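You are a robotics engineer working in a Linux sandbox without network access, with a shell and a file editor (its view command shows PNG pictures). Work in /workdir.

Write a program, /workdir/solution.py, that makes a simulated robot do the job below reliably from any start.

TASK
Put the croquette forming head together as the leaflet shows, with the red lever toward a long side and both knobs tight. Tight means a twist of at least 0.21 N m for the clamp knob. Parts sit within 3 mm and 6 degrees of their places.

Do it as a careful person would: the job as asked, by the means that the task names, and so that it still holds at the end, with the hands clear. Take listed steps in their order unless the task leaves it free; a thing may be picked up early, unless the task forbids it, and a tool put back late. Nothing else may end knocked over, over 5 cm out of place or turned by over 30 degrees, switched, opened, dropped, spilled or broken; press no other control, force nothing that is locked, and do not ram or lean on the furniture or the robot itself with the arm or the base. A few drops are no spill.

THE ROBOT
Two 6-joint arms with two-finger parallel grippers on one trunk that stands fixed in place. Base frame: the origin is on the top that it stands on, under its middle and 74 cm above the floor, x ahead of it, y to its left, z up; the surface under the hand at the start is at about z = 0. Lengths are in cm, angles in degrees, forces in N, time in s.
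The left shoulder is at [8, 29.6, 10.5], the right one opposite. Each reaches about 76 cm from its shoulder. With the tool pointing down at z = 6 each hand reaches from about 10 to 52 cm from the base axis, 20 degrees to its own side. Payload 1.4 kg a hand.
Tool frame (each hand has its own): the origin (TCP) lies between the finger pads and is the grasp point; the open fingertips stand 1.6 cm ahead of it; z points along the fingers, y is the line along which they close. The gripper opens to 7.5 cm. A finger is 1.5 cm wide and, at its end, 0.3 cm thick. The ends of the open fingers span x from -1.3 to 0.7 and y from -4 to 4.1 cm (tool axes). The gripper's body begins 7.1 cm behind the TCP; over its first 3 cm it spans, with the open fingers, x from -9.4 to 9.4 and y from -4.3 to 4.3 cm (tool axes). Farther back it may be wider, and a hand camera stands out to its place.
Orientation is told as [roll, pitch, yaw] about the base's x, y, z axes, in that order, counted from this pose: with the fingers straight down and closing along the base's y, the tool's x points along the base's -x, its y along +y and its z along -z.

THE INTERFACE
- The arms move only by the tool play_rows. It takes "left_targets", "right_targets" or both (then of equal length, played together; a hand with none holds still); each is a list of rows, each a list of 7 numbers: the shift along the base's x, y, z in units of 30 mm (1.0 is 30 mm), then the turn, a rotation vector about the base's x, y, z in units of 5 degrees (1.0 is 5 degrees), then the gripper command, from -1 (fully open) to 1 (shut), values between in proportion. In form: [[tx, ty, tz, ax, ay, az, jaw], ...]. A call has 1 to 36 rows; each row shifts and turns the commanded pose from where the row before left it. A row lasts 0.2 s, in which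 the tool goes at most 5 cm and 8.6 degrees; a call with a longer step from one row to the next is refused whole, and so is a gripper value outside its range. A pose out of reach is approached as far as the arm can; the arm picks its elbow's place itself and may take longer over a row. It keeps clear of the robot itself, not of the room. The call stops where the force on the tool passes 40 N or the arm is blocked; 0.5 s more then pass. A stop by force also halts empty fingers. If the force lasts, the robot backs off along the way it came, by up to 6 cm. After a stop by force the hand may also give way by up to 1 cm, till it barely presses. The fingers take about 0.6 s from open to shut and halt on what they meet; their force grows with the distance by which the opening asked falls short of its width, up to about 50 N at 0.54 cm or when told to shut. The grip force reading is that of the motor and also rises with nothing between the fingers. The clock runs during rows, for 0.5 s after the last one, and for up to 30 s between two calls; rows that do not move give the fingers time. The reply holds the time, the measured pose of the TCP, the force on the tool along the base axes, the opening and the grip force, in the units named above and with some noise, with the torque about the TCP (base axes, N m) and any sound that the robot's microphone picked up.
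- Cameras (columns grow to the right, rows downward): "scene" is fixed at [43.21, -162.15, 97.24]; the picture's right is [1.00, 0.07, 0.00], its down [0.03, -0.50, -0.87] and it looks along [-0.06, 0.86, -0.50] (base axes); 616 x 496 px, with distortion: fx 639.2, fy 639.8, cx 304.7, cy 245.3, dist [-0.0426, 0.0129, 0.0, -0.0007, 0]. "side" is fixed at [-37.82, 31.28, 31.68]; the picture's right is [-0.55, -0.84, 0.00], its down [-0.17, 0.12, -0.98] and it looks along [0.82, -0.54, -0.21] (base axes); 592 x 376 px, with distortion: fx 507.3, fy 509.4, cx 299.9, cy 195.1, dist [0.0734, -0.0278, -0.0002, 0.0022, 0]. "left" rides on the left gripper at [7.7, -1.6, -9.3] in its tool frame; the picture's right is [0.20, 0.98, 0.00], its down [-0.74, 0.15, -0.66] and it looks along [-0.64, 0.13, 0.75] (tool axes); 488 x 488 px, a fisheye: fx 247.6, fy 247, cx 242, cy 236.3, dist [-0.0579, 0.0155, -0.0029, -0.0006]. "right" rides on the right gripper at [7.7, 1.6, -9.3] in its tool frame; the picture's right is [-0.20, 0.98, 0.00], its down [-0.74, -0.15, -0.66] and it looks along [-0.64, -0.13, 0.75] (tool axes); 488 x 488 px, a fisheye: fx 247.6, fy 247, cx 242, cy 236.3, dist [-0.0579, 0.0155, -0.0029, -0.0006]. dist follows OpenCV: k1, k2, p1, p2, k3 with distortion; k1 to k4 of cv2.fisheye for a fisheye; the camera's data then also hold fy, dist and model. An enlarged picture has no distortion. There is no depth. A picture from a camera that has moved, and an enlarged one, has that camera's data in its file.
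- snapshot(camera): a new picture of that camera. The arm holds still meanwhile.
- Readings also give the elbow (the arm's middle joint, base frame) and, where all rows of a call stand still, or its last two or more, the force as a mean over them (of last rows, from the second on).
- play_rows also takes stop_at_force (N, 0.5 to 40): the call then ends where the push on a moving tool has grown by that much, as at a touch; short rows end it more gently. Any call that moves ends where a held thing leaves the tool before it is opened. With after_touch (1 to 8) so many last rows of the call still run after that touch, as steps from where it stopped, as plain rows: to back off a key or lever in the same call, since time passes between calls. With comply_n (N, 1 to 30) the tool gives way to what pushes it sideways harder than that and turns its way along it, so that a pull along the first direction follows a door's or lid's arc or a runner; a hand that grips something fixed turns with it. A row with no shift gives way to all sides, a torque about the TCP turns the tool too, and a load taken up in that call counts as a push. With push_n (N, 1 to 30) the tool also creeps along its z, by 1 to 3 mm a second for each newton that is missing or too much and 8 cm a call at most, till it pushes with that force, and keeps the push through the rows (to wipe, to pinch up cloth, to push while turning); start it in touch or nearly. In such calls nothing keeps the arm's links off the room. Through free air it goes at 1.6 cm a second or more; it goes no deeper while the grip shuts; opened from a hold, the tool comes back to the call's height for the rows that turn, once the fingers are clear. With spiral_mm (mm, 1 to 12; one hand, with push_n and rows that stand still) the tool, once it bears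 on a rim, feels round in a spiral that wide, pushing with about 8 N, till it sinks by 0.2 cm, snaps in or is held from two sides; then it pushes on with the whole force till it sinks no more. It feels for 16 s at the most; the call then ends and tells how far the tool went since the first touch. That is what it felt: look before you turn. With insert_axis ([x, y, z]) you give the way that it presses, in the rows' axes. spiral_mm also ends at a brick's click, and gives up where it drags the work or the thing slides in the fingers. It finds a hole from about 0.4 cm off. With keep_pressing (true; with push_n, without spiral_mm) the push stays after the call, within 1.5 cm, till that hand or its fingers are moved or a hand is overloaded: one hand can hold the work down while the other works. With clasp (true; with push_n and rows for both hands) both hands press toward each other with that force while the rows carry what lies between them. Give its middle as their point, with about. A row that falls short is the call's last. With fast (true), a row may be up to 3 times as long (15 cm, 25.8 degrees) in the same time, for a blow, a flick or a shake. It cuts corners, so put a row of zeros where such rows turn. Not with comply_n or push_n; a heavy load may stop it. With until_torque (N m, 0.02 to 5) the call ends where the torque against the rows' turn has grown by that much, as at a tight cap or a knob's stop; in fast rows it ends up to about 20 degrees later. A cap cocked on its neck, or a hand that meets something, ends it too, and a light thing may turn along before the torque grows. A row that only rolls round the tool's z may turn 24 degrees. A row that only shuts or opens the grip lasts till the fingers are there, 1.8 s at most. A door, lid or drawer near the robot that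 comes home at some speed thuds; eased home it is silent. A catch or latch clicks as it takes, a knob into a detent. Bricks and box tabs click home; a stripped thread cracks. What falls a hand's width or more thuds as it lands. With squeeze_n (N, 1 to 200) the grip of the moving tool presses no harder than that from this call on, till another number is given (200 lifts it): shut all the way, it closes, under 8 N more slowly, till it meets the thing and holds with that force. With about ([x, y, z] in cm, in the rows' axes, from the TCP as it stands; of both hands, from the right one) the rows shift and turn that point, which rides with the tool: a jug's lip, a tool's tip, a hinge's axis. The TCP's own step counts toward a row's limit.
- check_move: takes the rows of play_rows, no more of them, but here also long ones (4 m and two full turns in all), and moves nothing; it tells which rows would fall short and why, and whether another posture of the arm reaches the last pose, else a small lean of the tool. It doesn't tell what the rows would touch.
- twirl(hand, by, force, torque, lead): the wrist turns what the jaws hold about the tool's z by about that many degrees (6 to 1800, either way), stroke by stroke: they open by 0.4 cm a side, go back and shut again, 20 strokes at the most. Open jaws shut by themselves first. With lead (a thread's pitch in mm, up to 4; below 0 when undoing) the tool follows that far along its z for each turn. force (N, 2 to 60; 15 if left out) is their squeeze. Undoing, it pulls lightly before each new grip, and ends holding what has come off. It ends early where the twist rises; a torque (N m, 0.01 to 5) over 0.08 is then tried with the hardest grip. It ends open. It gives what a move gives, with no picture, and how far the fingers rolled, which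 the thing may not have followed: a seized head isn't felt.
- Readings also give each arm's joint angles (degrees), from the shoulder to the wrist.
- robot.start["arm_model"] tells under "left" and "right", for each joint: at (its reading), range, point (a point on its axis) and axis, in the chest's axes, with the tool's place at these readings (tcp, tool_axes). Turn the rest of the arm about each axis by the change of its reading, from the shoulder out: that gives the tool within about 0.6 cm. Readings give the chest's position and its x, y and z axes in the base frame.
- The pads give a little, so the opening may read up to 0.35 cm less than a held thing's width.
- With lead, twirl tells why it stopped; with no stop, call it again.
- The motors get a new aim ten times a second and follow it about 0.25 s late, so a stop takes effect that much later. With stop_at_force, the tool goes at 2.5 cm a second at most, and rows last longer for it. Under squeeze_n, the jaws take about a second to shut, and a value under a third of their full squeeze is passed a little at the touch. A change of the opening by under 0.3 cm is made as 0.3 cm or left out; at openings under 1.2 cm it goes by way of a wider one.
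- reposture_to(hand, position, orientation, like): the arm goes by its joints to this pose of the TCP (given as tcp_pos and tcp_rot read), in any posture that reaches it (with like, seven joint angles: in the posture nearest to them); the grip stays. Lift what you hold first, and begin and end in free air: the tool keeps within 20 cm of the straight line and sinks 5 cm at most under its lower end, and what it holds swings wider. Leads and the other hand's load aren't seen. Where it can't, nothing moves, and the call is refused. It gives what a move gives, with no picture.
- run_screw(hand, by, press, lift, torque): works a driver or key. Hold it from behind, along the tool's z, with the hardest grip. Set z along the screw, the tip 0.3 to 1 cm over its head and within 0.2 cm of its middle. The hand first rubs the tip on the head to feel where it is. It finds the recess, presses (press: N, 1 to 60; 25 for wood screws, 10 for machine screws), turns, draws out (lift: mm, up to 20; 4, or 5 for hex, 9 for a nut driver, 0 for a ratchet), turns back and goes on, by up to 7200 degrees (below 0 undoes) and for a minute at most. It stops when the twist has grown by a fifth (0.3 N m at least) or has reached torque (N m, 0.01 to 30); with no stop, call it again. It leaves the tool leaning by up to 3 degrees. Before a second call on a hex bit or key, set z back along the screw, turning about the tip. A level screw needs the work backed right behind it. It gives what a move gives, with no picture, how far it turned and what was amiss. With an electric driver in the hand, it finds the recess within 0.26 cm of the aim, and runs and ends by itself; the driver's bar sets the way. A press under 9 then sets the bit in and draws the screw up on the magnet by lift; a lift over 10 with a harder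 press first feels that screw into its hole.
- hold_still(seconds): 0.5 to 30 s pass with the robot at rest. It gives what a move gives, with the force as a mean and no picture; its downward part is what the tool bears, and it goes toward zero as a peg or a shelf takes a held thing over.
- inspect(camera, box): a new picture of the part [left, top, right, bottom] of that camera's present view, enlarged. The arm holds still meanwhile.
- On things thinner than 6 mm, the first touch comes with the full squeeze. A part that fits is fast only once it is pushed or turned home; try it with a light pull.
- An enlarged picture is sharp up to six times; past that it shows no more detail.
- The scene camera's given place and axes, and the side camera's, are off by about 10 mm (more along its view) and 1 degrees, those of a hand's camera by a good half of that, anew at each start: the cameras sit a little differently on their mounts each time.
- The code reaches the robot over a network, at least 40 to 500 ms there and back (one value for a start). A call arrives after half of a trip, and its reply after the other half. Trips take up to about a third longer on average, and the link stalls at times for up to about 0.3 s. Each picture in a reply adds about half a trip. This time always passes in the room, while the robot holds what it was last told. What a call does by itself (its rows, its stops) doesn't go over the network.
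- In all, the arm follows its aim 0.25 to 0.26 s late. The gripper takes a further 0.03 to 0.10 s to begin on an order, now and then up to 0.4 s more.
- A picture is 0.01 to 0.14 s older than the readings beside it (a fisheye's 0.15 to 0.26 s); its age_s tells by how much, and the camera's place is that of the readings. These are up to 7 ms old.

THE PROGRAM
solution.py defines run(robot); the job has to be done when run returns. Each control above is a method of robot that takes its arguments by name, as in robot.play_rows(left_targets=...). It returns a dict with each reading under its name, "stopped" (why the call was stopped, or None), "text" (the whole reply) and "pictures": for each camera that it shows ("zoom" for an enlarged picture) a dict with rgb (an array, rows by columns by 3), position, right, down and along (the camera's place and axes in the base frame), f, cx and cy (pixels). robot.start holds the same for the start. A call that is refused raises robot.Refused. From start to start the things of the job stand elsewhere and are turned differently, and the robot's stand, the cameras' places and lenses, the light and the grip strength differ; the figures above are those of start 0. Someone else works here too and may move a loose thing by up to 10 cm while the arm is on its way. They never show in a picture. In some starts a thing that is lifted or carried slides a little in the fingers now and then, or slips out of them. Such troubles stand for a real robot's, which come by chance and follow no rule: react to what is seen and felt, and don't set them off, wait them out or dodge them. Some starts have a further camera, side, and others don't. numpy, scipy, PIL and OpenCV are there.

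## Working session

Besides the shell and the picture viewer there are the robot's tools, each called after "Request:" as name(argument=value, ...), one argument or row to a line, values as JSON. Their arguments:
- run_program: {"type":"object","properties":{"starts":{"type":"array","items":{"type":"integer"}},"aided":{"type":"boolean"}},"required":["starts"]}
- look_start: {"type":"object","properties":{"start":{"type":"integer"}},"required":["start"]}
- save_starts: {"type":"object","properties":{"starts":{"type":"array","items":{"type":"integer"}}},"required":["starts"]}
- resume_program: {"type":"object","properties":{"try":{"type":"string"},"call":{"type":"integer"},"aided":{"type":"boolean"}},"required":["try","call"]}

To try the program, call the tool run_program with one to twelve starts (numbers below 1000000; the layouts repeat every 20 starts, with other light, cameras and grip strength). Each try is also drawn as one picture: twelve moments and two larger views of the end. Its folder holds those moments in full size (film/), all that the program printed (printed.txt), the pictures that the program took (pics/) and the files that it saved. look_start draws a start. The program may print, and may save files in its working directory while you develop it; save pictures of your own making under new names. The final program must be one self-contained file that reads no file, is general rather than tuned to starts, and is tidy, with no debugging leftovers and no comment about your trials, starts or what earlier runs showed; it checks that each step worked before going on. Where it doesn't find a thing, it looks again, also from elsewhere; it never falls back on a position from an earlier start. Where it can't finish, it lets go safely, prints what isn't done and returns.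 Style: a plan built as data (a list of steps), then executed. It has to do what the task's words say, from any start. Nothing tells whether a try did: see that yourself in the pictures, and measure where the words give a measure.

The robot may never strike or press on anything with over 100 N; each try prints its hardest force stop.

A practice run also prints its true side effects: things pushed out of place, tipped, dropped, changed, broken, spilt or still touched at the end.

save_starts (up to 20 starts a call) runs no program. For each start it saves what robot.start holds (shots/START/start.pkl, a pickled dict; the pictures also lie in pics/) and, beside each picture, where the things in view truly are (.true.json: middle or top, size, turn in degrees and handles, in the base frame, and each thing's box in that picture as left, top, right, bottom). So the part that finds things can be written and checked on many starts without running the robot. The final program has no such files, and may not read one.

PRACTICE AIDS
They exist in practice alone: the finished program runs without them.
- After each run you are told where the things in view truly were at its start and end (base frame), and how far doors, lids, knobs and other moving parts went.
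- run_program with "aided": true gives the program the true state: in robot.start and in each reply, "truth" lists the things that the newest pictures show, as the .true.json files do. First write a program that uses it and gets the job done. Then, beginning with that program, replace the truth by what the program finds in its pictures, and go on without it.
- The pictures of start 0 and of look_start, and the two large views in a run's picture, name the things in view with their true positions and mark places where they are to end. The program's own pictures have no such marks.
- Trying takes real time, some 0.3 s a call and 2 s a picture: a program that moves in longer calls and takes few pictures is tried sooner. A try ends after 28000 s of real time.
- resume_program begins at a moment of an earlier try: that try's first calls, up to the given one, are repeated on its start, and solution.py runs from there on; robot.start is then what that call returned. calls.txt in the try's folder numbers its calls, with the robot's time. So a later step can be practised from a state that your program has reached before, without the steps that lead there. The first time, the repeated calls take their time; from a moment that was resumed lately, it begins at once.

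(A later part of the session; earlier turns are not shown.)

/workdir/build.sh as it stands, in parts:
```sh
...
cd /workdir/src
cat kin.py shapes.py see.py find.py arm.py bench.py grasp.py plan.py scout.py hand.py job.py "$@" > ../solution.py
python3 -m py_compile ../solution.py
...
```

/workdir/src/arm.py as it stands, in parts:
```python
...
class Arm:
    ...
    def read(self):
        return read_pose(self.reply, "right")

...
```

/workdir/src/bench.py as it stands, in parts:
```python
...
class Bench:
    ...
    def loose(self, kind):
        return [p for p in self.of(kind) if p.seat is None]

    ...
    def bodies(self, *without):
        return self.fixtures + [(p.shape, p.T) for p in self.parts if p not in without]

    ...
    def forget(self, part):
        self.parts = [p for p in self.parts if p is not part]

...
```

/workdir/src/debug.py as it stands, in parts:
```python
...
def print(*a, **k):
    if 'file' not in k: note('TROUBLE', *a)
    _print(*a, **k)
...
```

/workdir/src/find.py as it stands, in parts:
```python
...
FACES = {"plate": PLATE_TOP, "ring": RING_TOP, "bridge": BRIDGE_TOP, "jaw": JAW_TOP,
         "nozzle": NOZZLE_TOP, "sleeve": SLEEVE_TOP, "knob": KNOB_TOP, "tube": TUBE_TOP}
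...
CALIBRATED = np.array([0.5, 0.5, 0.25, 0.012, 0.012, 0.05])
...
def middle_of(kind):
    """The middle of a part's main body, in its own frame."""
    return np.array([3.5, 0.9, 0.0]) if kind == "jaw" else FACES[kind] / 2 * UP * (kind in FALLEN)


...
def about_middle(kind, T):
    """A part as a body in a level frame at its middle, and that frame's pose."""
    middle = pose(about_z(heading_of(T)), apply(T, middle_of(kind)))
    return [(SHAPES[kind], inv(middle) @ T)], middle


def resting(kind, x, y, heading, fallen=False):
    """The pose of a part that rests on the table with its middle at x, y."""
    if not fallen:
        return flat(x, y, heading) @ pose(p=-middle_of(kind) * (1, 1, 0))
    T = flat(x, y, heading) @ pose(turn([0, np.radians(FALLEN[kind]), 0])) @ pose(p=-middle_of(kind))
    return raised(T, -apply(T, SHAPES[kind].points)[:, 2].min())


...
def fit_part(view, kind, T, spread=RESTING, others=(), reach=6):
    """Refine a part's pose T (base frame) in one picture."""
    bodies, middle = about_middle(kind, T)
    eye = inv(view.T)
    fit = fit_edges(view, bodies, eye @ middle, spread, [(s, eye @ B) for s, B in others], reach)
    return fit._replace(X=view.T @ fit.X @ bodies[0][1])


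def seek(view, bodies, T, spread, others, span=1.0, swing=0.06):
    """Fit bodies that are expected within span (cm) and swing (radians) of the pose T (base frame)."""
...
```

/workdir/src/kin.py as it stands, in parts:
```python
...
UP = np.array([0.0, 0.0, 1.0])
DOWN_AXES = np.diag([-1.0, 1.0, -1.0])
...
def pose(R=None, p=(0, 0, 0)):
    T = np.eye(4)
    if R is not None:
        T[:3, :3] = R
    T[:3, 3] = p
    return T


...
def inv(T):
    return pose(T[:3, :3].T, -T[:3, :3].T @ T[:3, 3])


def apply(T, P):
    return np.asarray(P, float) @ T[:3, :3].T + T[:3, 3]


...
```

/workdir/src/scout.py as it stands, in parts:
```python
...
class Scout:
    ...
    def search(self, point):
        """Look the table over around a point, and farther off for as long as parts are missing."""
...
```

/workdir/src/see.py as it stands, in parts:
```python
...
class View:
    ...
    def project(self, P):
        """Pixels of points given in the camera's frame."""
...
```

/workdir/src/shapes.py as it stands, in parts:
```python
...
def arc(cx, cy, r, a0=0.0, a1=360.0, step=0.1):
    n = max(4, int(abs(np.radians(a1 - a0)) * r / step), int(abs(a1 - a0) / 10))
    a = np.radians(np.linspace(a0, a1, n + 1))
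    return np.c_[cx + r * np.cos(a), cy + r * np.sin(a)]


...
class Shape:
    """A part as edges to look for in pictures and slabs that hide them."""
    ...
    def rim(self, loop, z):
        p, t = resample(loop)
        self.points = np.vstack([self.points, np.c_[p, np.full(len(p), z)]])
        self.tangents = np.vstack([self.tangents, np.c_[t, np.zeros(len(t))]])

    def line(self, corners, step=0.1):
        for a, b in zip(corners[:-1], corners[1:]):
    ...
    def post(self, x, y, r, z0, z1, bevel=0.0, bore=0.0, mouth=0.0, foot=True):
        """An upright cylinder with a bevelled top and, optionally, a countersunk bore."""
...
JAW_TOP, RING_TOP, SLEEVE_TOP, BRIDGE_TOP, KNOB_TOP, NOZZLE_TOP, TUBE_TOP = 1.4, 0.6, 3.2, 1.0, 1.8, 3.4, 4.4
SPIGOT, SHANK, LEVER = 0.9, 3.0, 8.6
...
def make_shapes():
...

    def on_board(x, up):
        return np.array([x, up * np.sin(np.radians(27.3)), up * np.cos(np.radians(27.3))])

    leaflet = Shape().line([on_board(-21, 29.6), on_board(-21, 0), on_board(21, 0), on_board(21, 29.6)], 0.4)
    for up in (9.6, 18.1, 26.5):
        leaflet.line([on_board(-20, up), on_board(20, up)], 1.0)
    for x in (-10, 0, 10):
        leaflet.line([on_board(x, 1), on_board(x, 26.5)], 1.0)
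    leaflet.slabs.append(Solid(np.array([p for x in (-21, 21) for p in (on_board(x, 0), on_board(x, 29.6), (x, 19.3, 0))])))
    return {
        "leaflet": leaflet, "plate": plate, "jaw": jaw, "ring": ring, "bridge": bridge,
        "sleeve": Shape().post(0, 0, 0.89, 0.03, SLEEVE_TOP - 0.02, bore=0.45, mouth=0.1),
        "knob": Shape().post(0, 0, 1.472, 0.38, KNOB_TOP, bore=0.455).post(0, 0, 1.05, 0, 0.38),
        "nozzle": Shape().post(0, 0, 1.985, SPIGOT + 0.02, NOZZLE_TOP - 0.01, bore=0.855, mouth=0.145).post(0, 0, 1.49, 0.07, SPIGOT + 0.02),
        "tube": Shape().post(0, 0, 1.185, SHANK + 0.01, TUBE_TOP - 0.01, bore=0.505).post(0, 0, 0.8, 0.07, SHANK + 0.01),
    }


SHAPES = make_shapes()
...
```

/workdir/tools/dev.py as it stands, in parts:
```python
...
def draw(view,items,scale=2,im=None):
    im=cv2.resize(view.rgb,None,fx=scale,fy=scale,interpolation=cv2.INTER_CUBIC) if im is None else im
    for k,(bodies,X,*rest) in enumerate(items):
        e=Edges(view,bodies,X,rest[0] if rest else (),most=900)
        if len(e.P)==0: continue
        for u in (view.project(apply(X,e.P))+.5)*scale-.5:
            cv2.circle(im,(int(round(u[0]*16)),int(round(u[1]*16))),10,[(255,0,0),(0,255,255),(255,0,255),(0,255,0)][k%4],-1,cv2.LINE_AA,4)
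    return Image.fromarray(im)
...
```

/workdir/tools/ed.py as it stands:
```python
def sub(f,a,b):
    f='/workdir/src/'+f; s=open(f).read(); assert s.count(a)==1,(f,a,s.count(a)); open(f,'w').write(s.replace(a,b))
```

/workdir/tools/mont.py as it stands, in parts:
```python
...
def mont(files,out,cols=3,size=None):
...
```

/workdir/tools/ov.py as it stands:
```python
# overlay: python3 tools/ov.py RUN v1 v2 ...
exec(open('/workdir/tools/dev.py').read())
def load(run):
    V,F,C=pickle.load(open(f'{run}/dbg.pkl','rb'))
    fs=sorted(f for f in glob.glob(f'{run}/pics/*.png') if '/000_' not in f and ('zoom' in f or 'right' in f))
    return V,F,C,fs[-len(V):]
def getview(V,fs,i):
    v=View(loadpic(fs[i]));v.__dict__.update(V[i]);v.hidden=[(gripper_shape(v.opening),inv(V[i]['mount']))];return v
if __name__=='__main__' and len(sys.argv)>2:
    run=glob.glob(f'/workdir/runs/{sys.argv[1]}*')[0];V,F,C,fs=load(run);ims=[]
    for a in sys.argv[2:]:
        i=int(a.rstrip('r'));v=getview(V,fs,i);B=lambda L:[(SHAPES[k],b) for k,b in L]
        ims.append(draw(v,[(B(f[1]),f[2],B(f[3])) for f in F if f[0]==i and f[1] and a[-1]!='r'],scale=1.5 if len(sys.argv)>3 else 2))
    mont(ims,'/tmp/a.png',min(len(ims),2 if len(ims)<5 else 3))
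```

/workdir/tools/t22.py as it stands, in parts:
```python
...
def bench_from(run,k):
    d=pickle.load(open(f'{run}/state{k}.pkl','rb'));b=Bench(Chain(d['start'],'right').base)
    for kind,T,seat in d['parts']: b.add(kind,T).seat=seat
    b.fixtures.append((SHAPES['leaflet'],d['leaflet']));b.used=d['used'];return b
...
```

View /tmp/a.png

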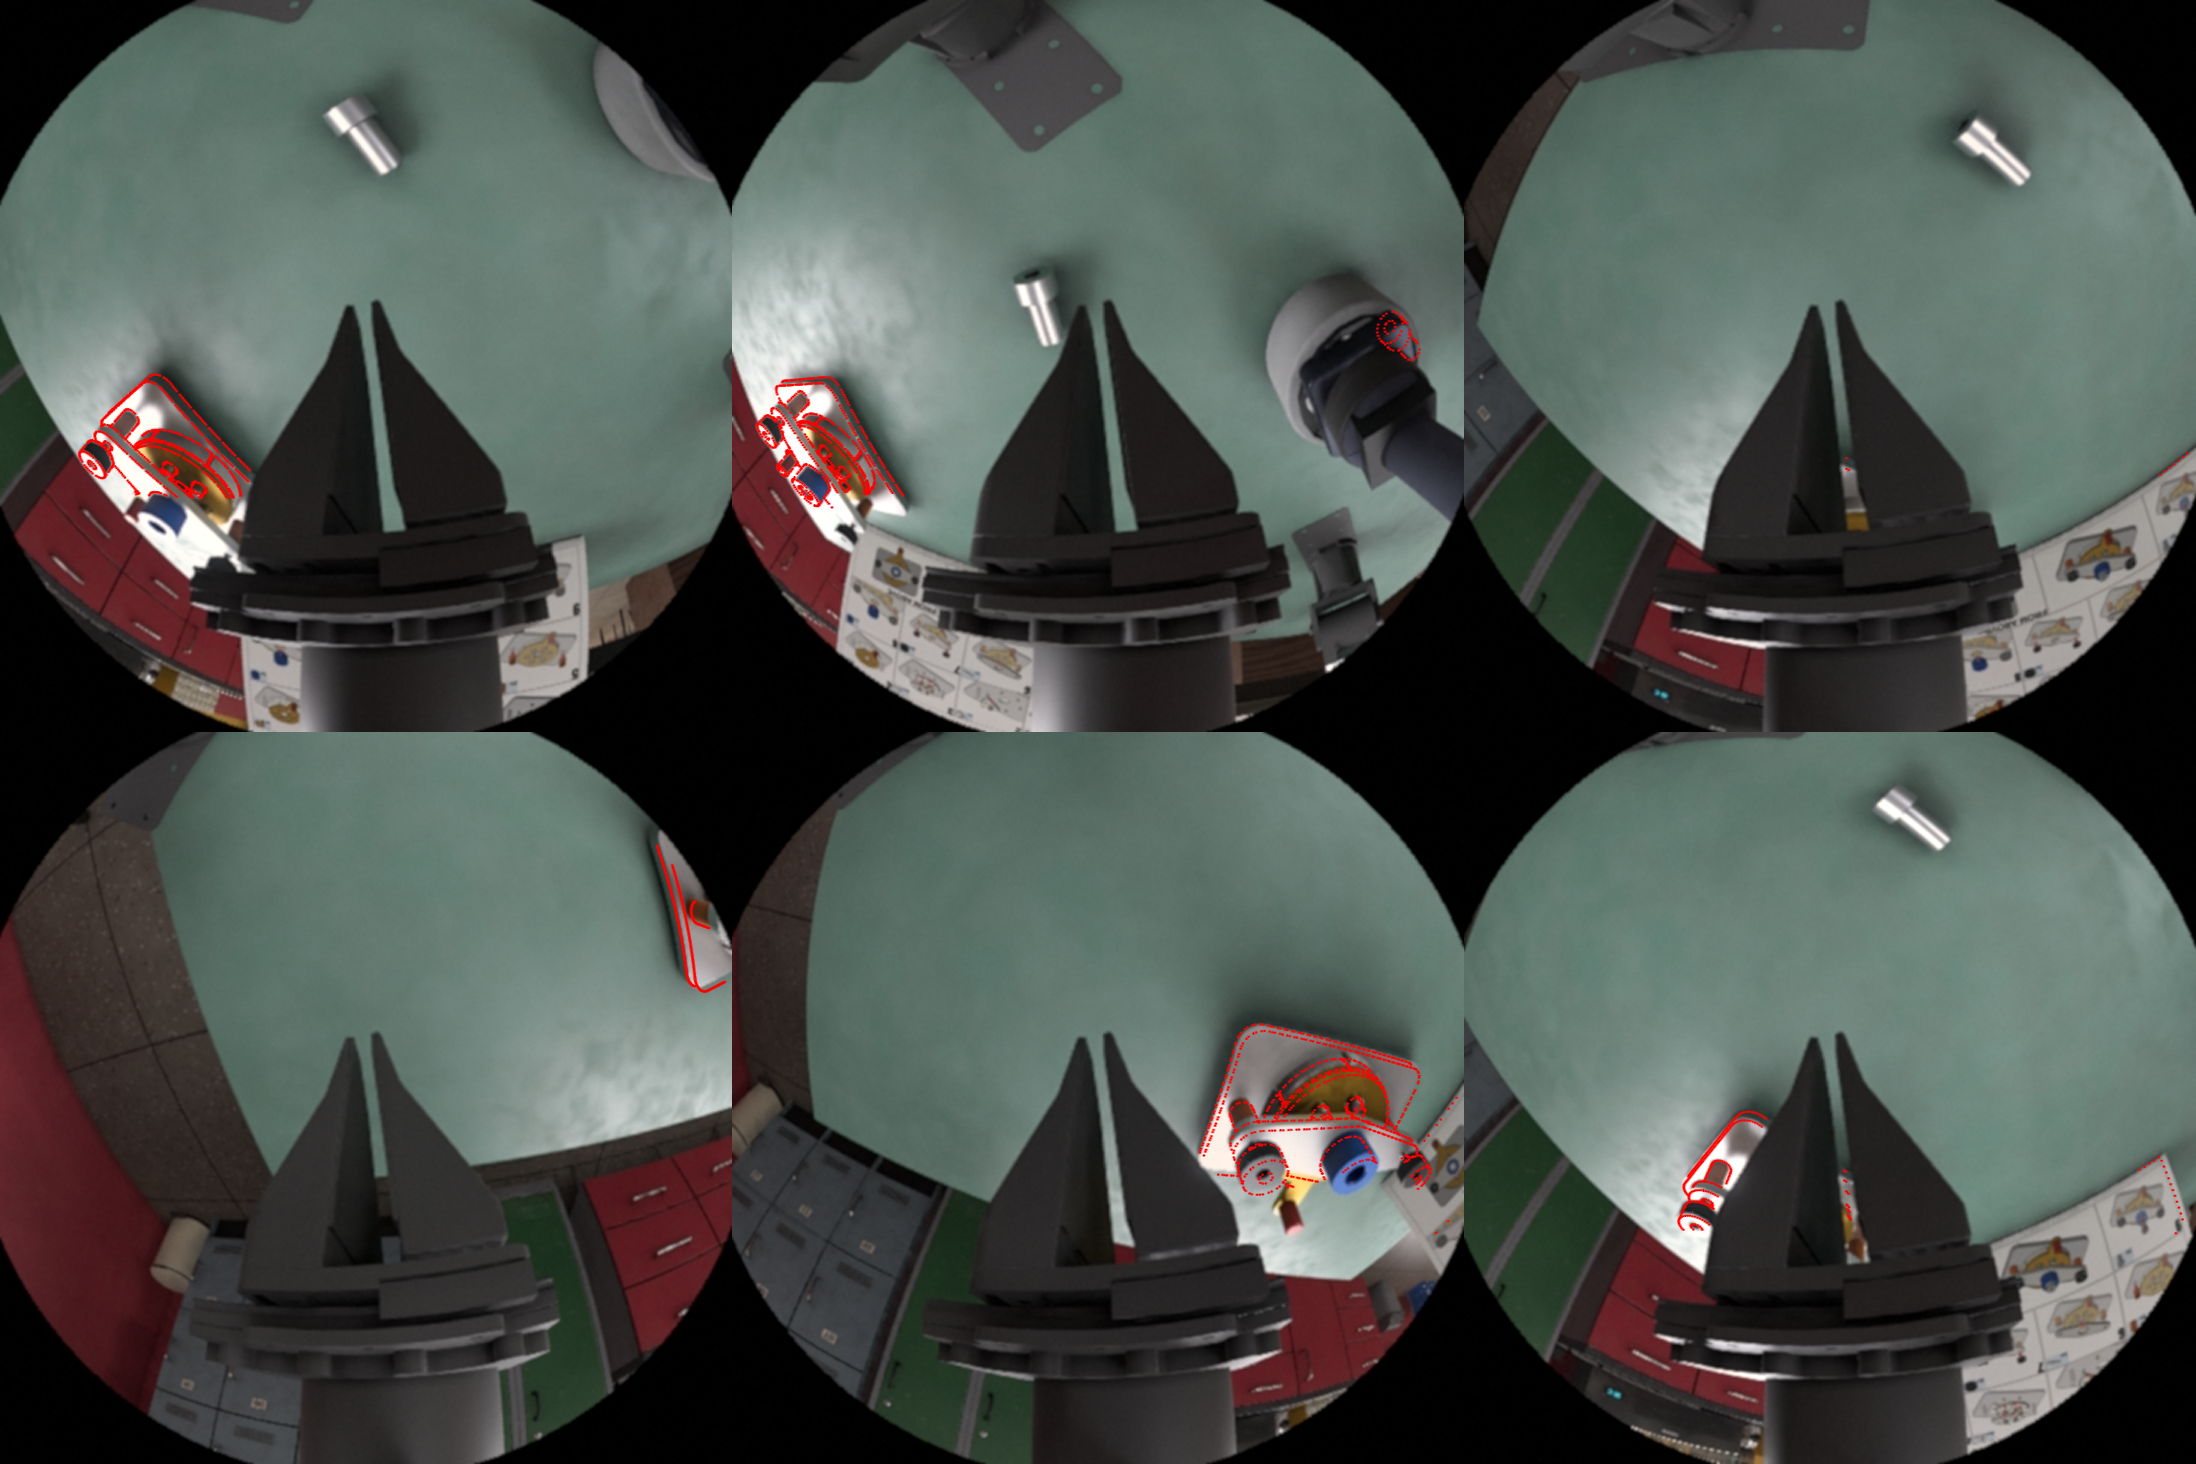

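```bash
cd /workdir && cat > /tmp/q.py <<'EOF'
exec(open('/workdir/tools/t22.py').read().split("if __name__=='__main__' and len(_a)")[0])
run='runs/026_start3';V,F,C,fs=load(run);b=bench_from(run,13)
for p in b.loose('tube'): b.forget(p)
ims=[]
for T in (resting('tube',13.077,-12.13,-115,True),resting('tube',-7.014,3.393,-62,True)):
  for i in range(215,232):
    w=getview(V,fs,i);m=apply(T,middle_of('tube'));P=apply(inv(w.T),m[None]);d=np.linalg.norm(P)
    if d<42:
        f=fit_part(w,'tube',T,others=b.bodies(),reach=max(6,200/d))
        if f.count>12:
            print(i,round(d),f.count,round(f.share,2),apply(f.X,middle_of('tube')))
            im=draw(w,[([(SHAPES['tube'],I4)],inv(w.T)@f.X)],4);x,y=(w.project(P)[0]*4).astype(int);h=int(4*4*w.f/d);ims.append(im.crop((x-h,y-h,x+h,y+h)).resize((300,300)))
mont(ims,'/tmp/b.png',5)
EOF
python3 /tmp/q.py
```

```text
215 20 244 0.5 [ 12.928 -12.162   1.146]
216 22 240 0.51 [ 13.318 -12.008   1.115]
217 21 256 0.39 [ 12.783 -11.97    1.11 ]
220 23 271 0.5 [ 13.457 -12.462   1.061]
221 22 273 0.52 [ 13.076 -12.131   1.035]
222 23 19 0.63 [ 12.71  -12.182   1.076]
216 29 78 0.63 [-6.965  3.304  1.043]
```

View /tmp/b.png

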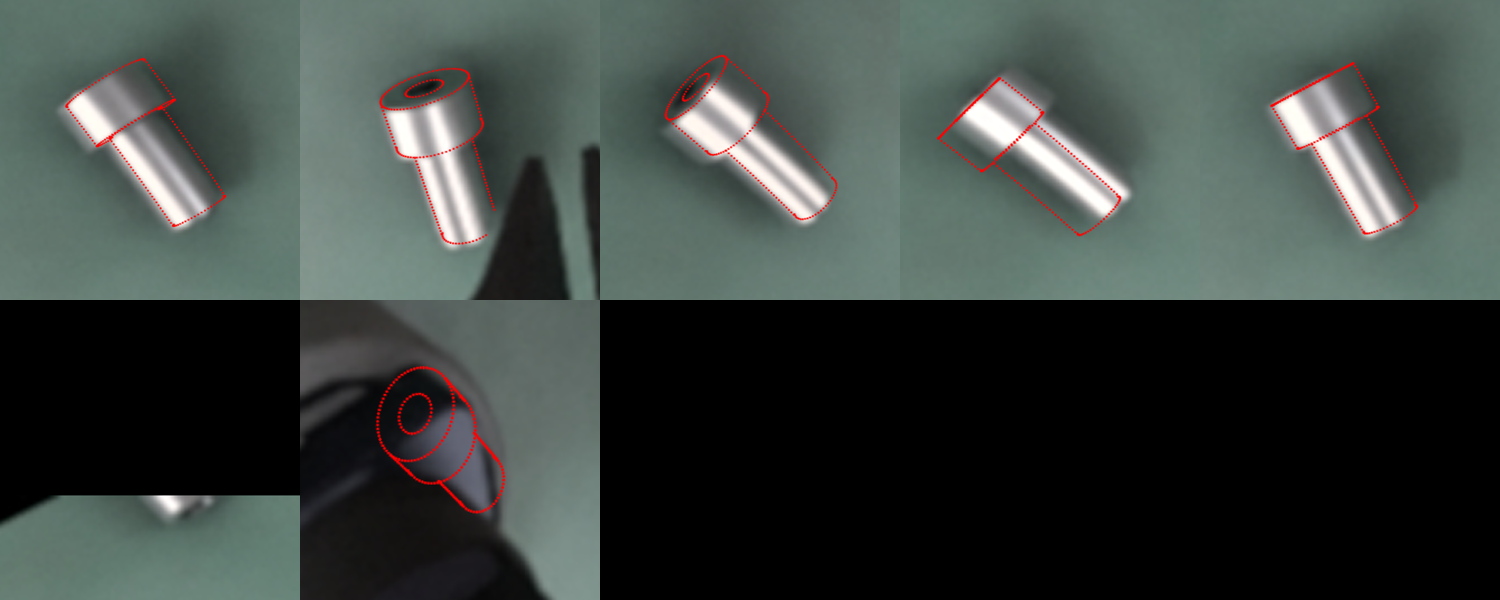

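```bash
cd /workdir && cat > tools/t25.py <<'EOF'
# upright against flipped at the first close look
import sys,re
_a=sys.argv[:];sys.argv=sys.argv[:1]
exec(open('/workdir/tools/ov.py').read())
for run in sorted(g for a in _a[1:] for g in glob.glob(f'/workdir/runs/{a}*')):
    V,F,C,fs=load(run);L=open(run+'/log.txt').read().split('\n');out=[]
    for i,l in enumerate(L):
        m=re.search(r'  pick (knob|nozzle|tube)',l)
        if not m: continue
        m2=re.search(r'fit v(\d+) '+m[1],L[i+1])
        if not m2: continue
        kind=m[1];v=getview(V,fs,int(m2[1]));f=[f for f in F if f[0]==int(m2[1])][0]
        T=v.T@f[5]@f[1][0][1];others=[(SHAPES[k],v.T@b) for k,b in f[3]];sh=[]
        mid=pose(p=FACES[kind]/2*UP)
        for U in (T,T@mid@pose(DOWN_AXES)@inv(mid)):
            bodies,middle=about_middle(kind,U);sh.append(seek(v,bodies,middle,CALIBRATED,others,2.0).share)
        out.append('%s %.2f/%.2f%s'%(kind[0],*sh,'*' if sh[1]>sh[0] else ''))
    print(run[-11:],' '.join(out),flush=True)
EOF
python3 tools/t25.py 026 > /tmp/o1 & python3 tools/t25.py 025 > /tmp/o2; wait; cat /tmp/o1 /tmp/o2
```

```text
/026_start0 k 0.73/0.47 k 0.72/0.49 k 0.71/0.45 n 0.75/0.25 n 0.26/0.50*
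/026_start1 k 0.73/0.46 k 0.76/0.46 n 0.75/0.27 n 0.75/0.27 n 0.78/0.50 t 0.75/0.23 t 0.73/0.22
026_start10 k 0.72/0.50 k 0.76/0.53 n 0.80/0.51 n 0.81/0.51 t 0.69/0.21
026_start11 k 0.75/0.46 k 0.72/0.48 n 0.79/0.50 n 0.79/0.49 t 0.69/0.21 t 0.60/0.29 t 0.71/0.21
026_start12 k 0.66/0.43 k 0.70/0.44 k 0.69/0.64 k 0.69/0.43 n 0.75/0.24
026_start14 
026_start16 k 0.74/0.45 k 0.77/0.47 n 0.78/0.24 n 0.77/0.48 t 0.69/0.19
/026_start2 k 0.75/0.46 k 0.72/0.48 k 0.67/0.65 k 0.64/0.61 k 0.64/0.62 k 0.64/0.62 k 0.66/0.61 k 0.68/0.63 k 0.65/0.63
/026_start3 k 0.69/0.47 k 0.75/0.50 n 0.79/0.46 t 0.66/0.21
/026_start4 
/026_start5 
/026_start9 k 0.70/0.43 k 0.74/0.50 n 0.75/0.26 n 0.78/0.48 t 0.72/0.21 t 0.70/0.68
025_start46 k 0.75/0.48 k 0.76/0.44 k 0.74/0.45 n 0.81/0.49 t 0.62/0.19
025_start48 k 0.64/0.39 k 0.62/0.36 k 0.58/0.37 k 0.65/0.40 n 0.76/0.45 t 0.64/0.19
025_start52 k 0.71/0.48 k 0.71/0.46 n 0.76/0.26 n 0.79/0.49 t 0.67/0.22
025_start53 k 0.71/0.48 k 0.67/0.46 n 0.80/0.50 t 0.67/0.22
025_start54 k 0.79/0.51 k 0.78/0.53 n 0.76/0.25 n 0.81/0.50 t 0.67/0.22 t 0.68/0.47 t 0.80/0.28
025_start55 k 0.77/0.48 k 0.75/0.49 k 0.75/0.47 n 0.78/0.50 t 0.69/0.24
025_start56 k 0.70/0.43 k 0.75/0.45 n 0.77/0.27 n 0.76/0.47 t 0.61/0.18
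025_start57 k 0.74/0.44 k 0.73/0.47 n 0.73/0.44 t 0.62/0.18
025_start58 k 0.76/0.47 k 0.73/0.49 n 0.73/0.26 n 0.78/0.49 t 0.68/0.24 t 0.69/0.23
025_start59 k 0.77/0.48 k 0.75/0.48 n 0.76/0.27 n 0.79/0.49 t 0.67/0.22
025_start63 k 0.71/0.40 k 0.75/0.51 n 0.79/0.47 t 0.68/0.23 t 0.68/0.23
025_start67 k 0.73/0.46 k 0.75/0.49 n 0.74/0.22 n 0.79/0.47 t 0.48/0.19
```

```bash
cd /workdir && python3 - <<'EOF'
exec(open('/workdir/tools/ed.py').read())
sub('shapes.py','''        self.tangents = np.vstack([self.tangents, np.c_[t, np.zeros(len(t))]])
''','''        self.tangents = np.vstack([self.tangents, np.c_[t, np.zeros(len(t))]])
        return self
''')
sub('shapes.py','''    def on_board(x, up):''','''    knob = Shape().post(0, 0, 1.472, 0.38, KNOB_TOP, bore=0.455).post(0, 0, 1.05, 0, 0.38).rim(arc(0, 0, 0.55), 0)
    nozzle = Shape().post(0, 0, 1.985, SPIGOT + 0.02, NOZZLE_TOP - 0.01, bore=0.855, mouth=0.145)
    nozzle.post(0, 0, 1.49, 0.07, SPIGOT + 0.02).rim(arc(0, 0, 0.855), 0.07)

    def on_board(x, up):''')
sub('shapes.py','''"ring": ring, "bridge": bridge,
''','''"ring": ring, "bridge": bridge, "knob": knob, "nozzle": nozzle,
''')
sub('shapes.py','''        "knob": Shape().post(0, 0, 1.472, 0.38, KNOB_TOP, bore=0.455).post(0, 0, 1.05, 0, 0.38),
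        "nozzle": Shape().post(0, 0, 1.985, SPIGOT + 0.02, NOZZLE_TOP - 0.01, bore=0.855, mouth=0.145).post(0, 0, 1.49, 0.07, SPIGOT + 0.02),
''','')
EOF
cat > /tmp/q.py <<'EOF'
import sys;sys.argv=sys.argv[:1]
exec(open('/workdir/tools/ov.py').read())
ims=[]
for run,i,kind in (('026_start2',170,'knob'),('026_start2',172,'knob'),('026_start12',158,'knob'),('026_start0',193,'nozzle')):
    V,F,C,fs=load('runs/'+run);v=getview(V,fs,i);f=[f for f in F if f[0]==i][0]
    T=v.T@f[5]@f[1][0][1];others=[(SHAPES[k],v.T@b) for k,b in f[3]];mid=pose(p=FACES[kind]/2*UP)
    bodies,middle=about_middle(kind,T@mid@pose(DOWN_AXES)@inv(mid));r=seek(v,bodies,middle,CALIBRATED,others,2.0);print(r.share,r.X[:3,3])
    im=draw(v,[(bodies,inv(v.T)@r.X)],3);x,y=(v.project((inv(v.T)@r.X)[:3,3])*3).astype(int);ims.append(im.crop((x-330,y-330,x+330,y+330)))
mont(ims,'/tmp/a.png',2)
EOF
python3 /tmp/q.py
```

```text
0.6509049905581058 [45.967  5.97   2.226]
0.5925734696472365 [46.06   5.945  2.192]
0.6316585699857648 [ 60.017 -12.672   2.082]
0.562489925154287 [ 69.59  -22.303   2.27 ]
```

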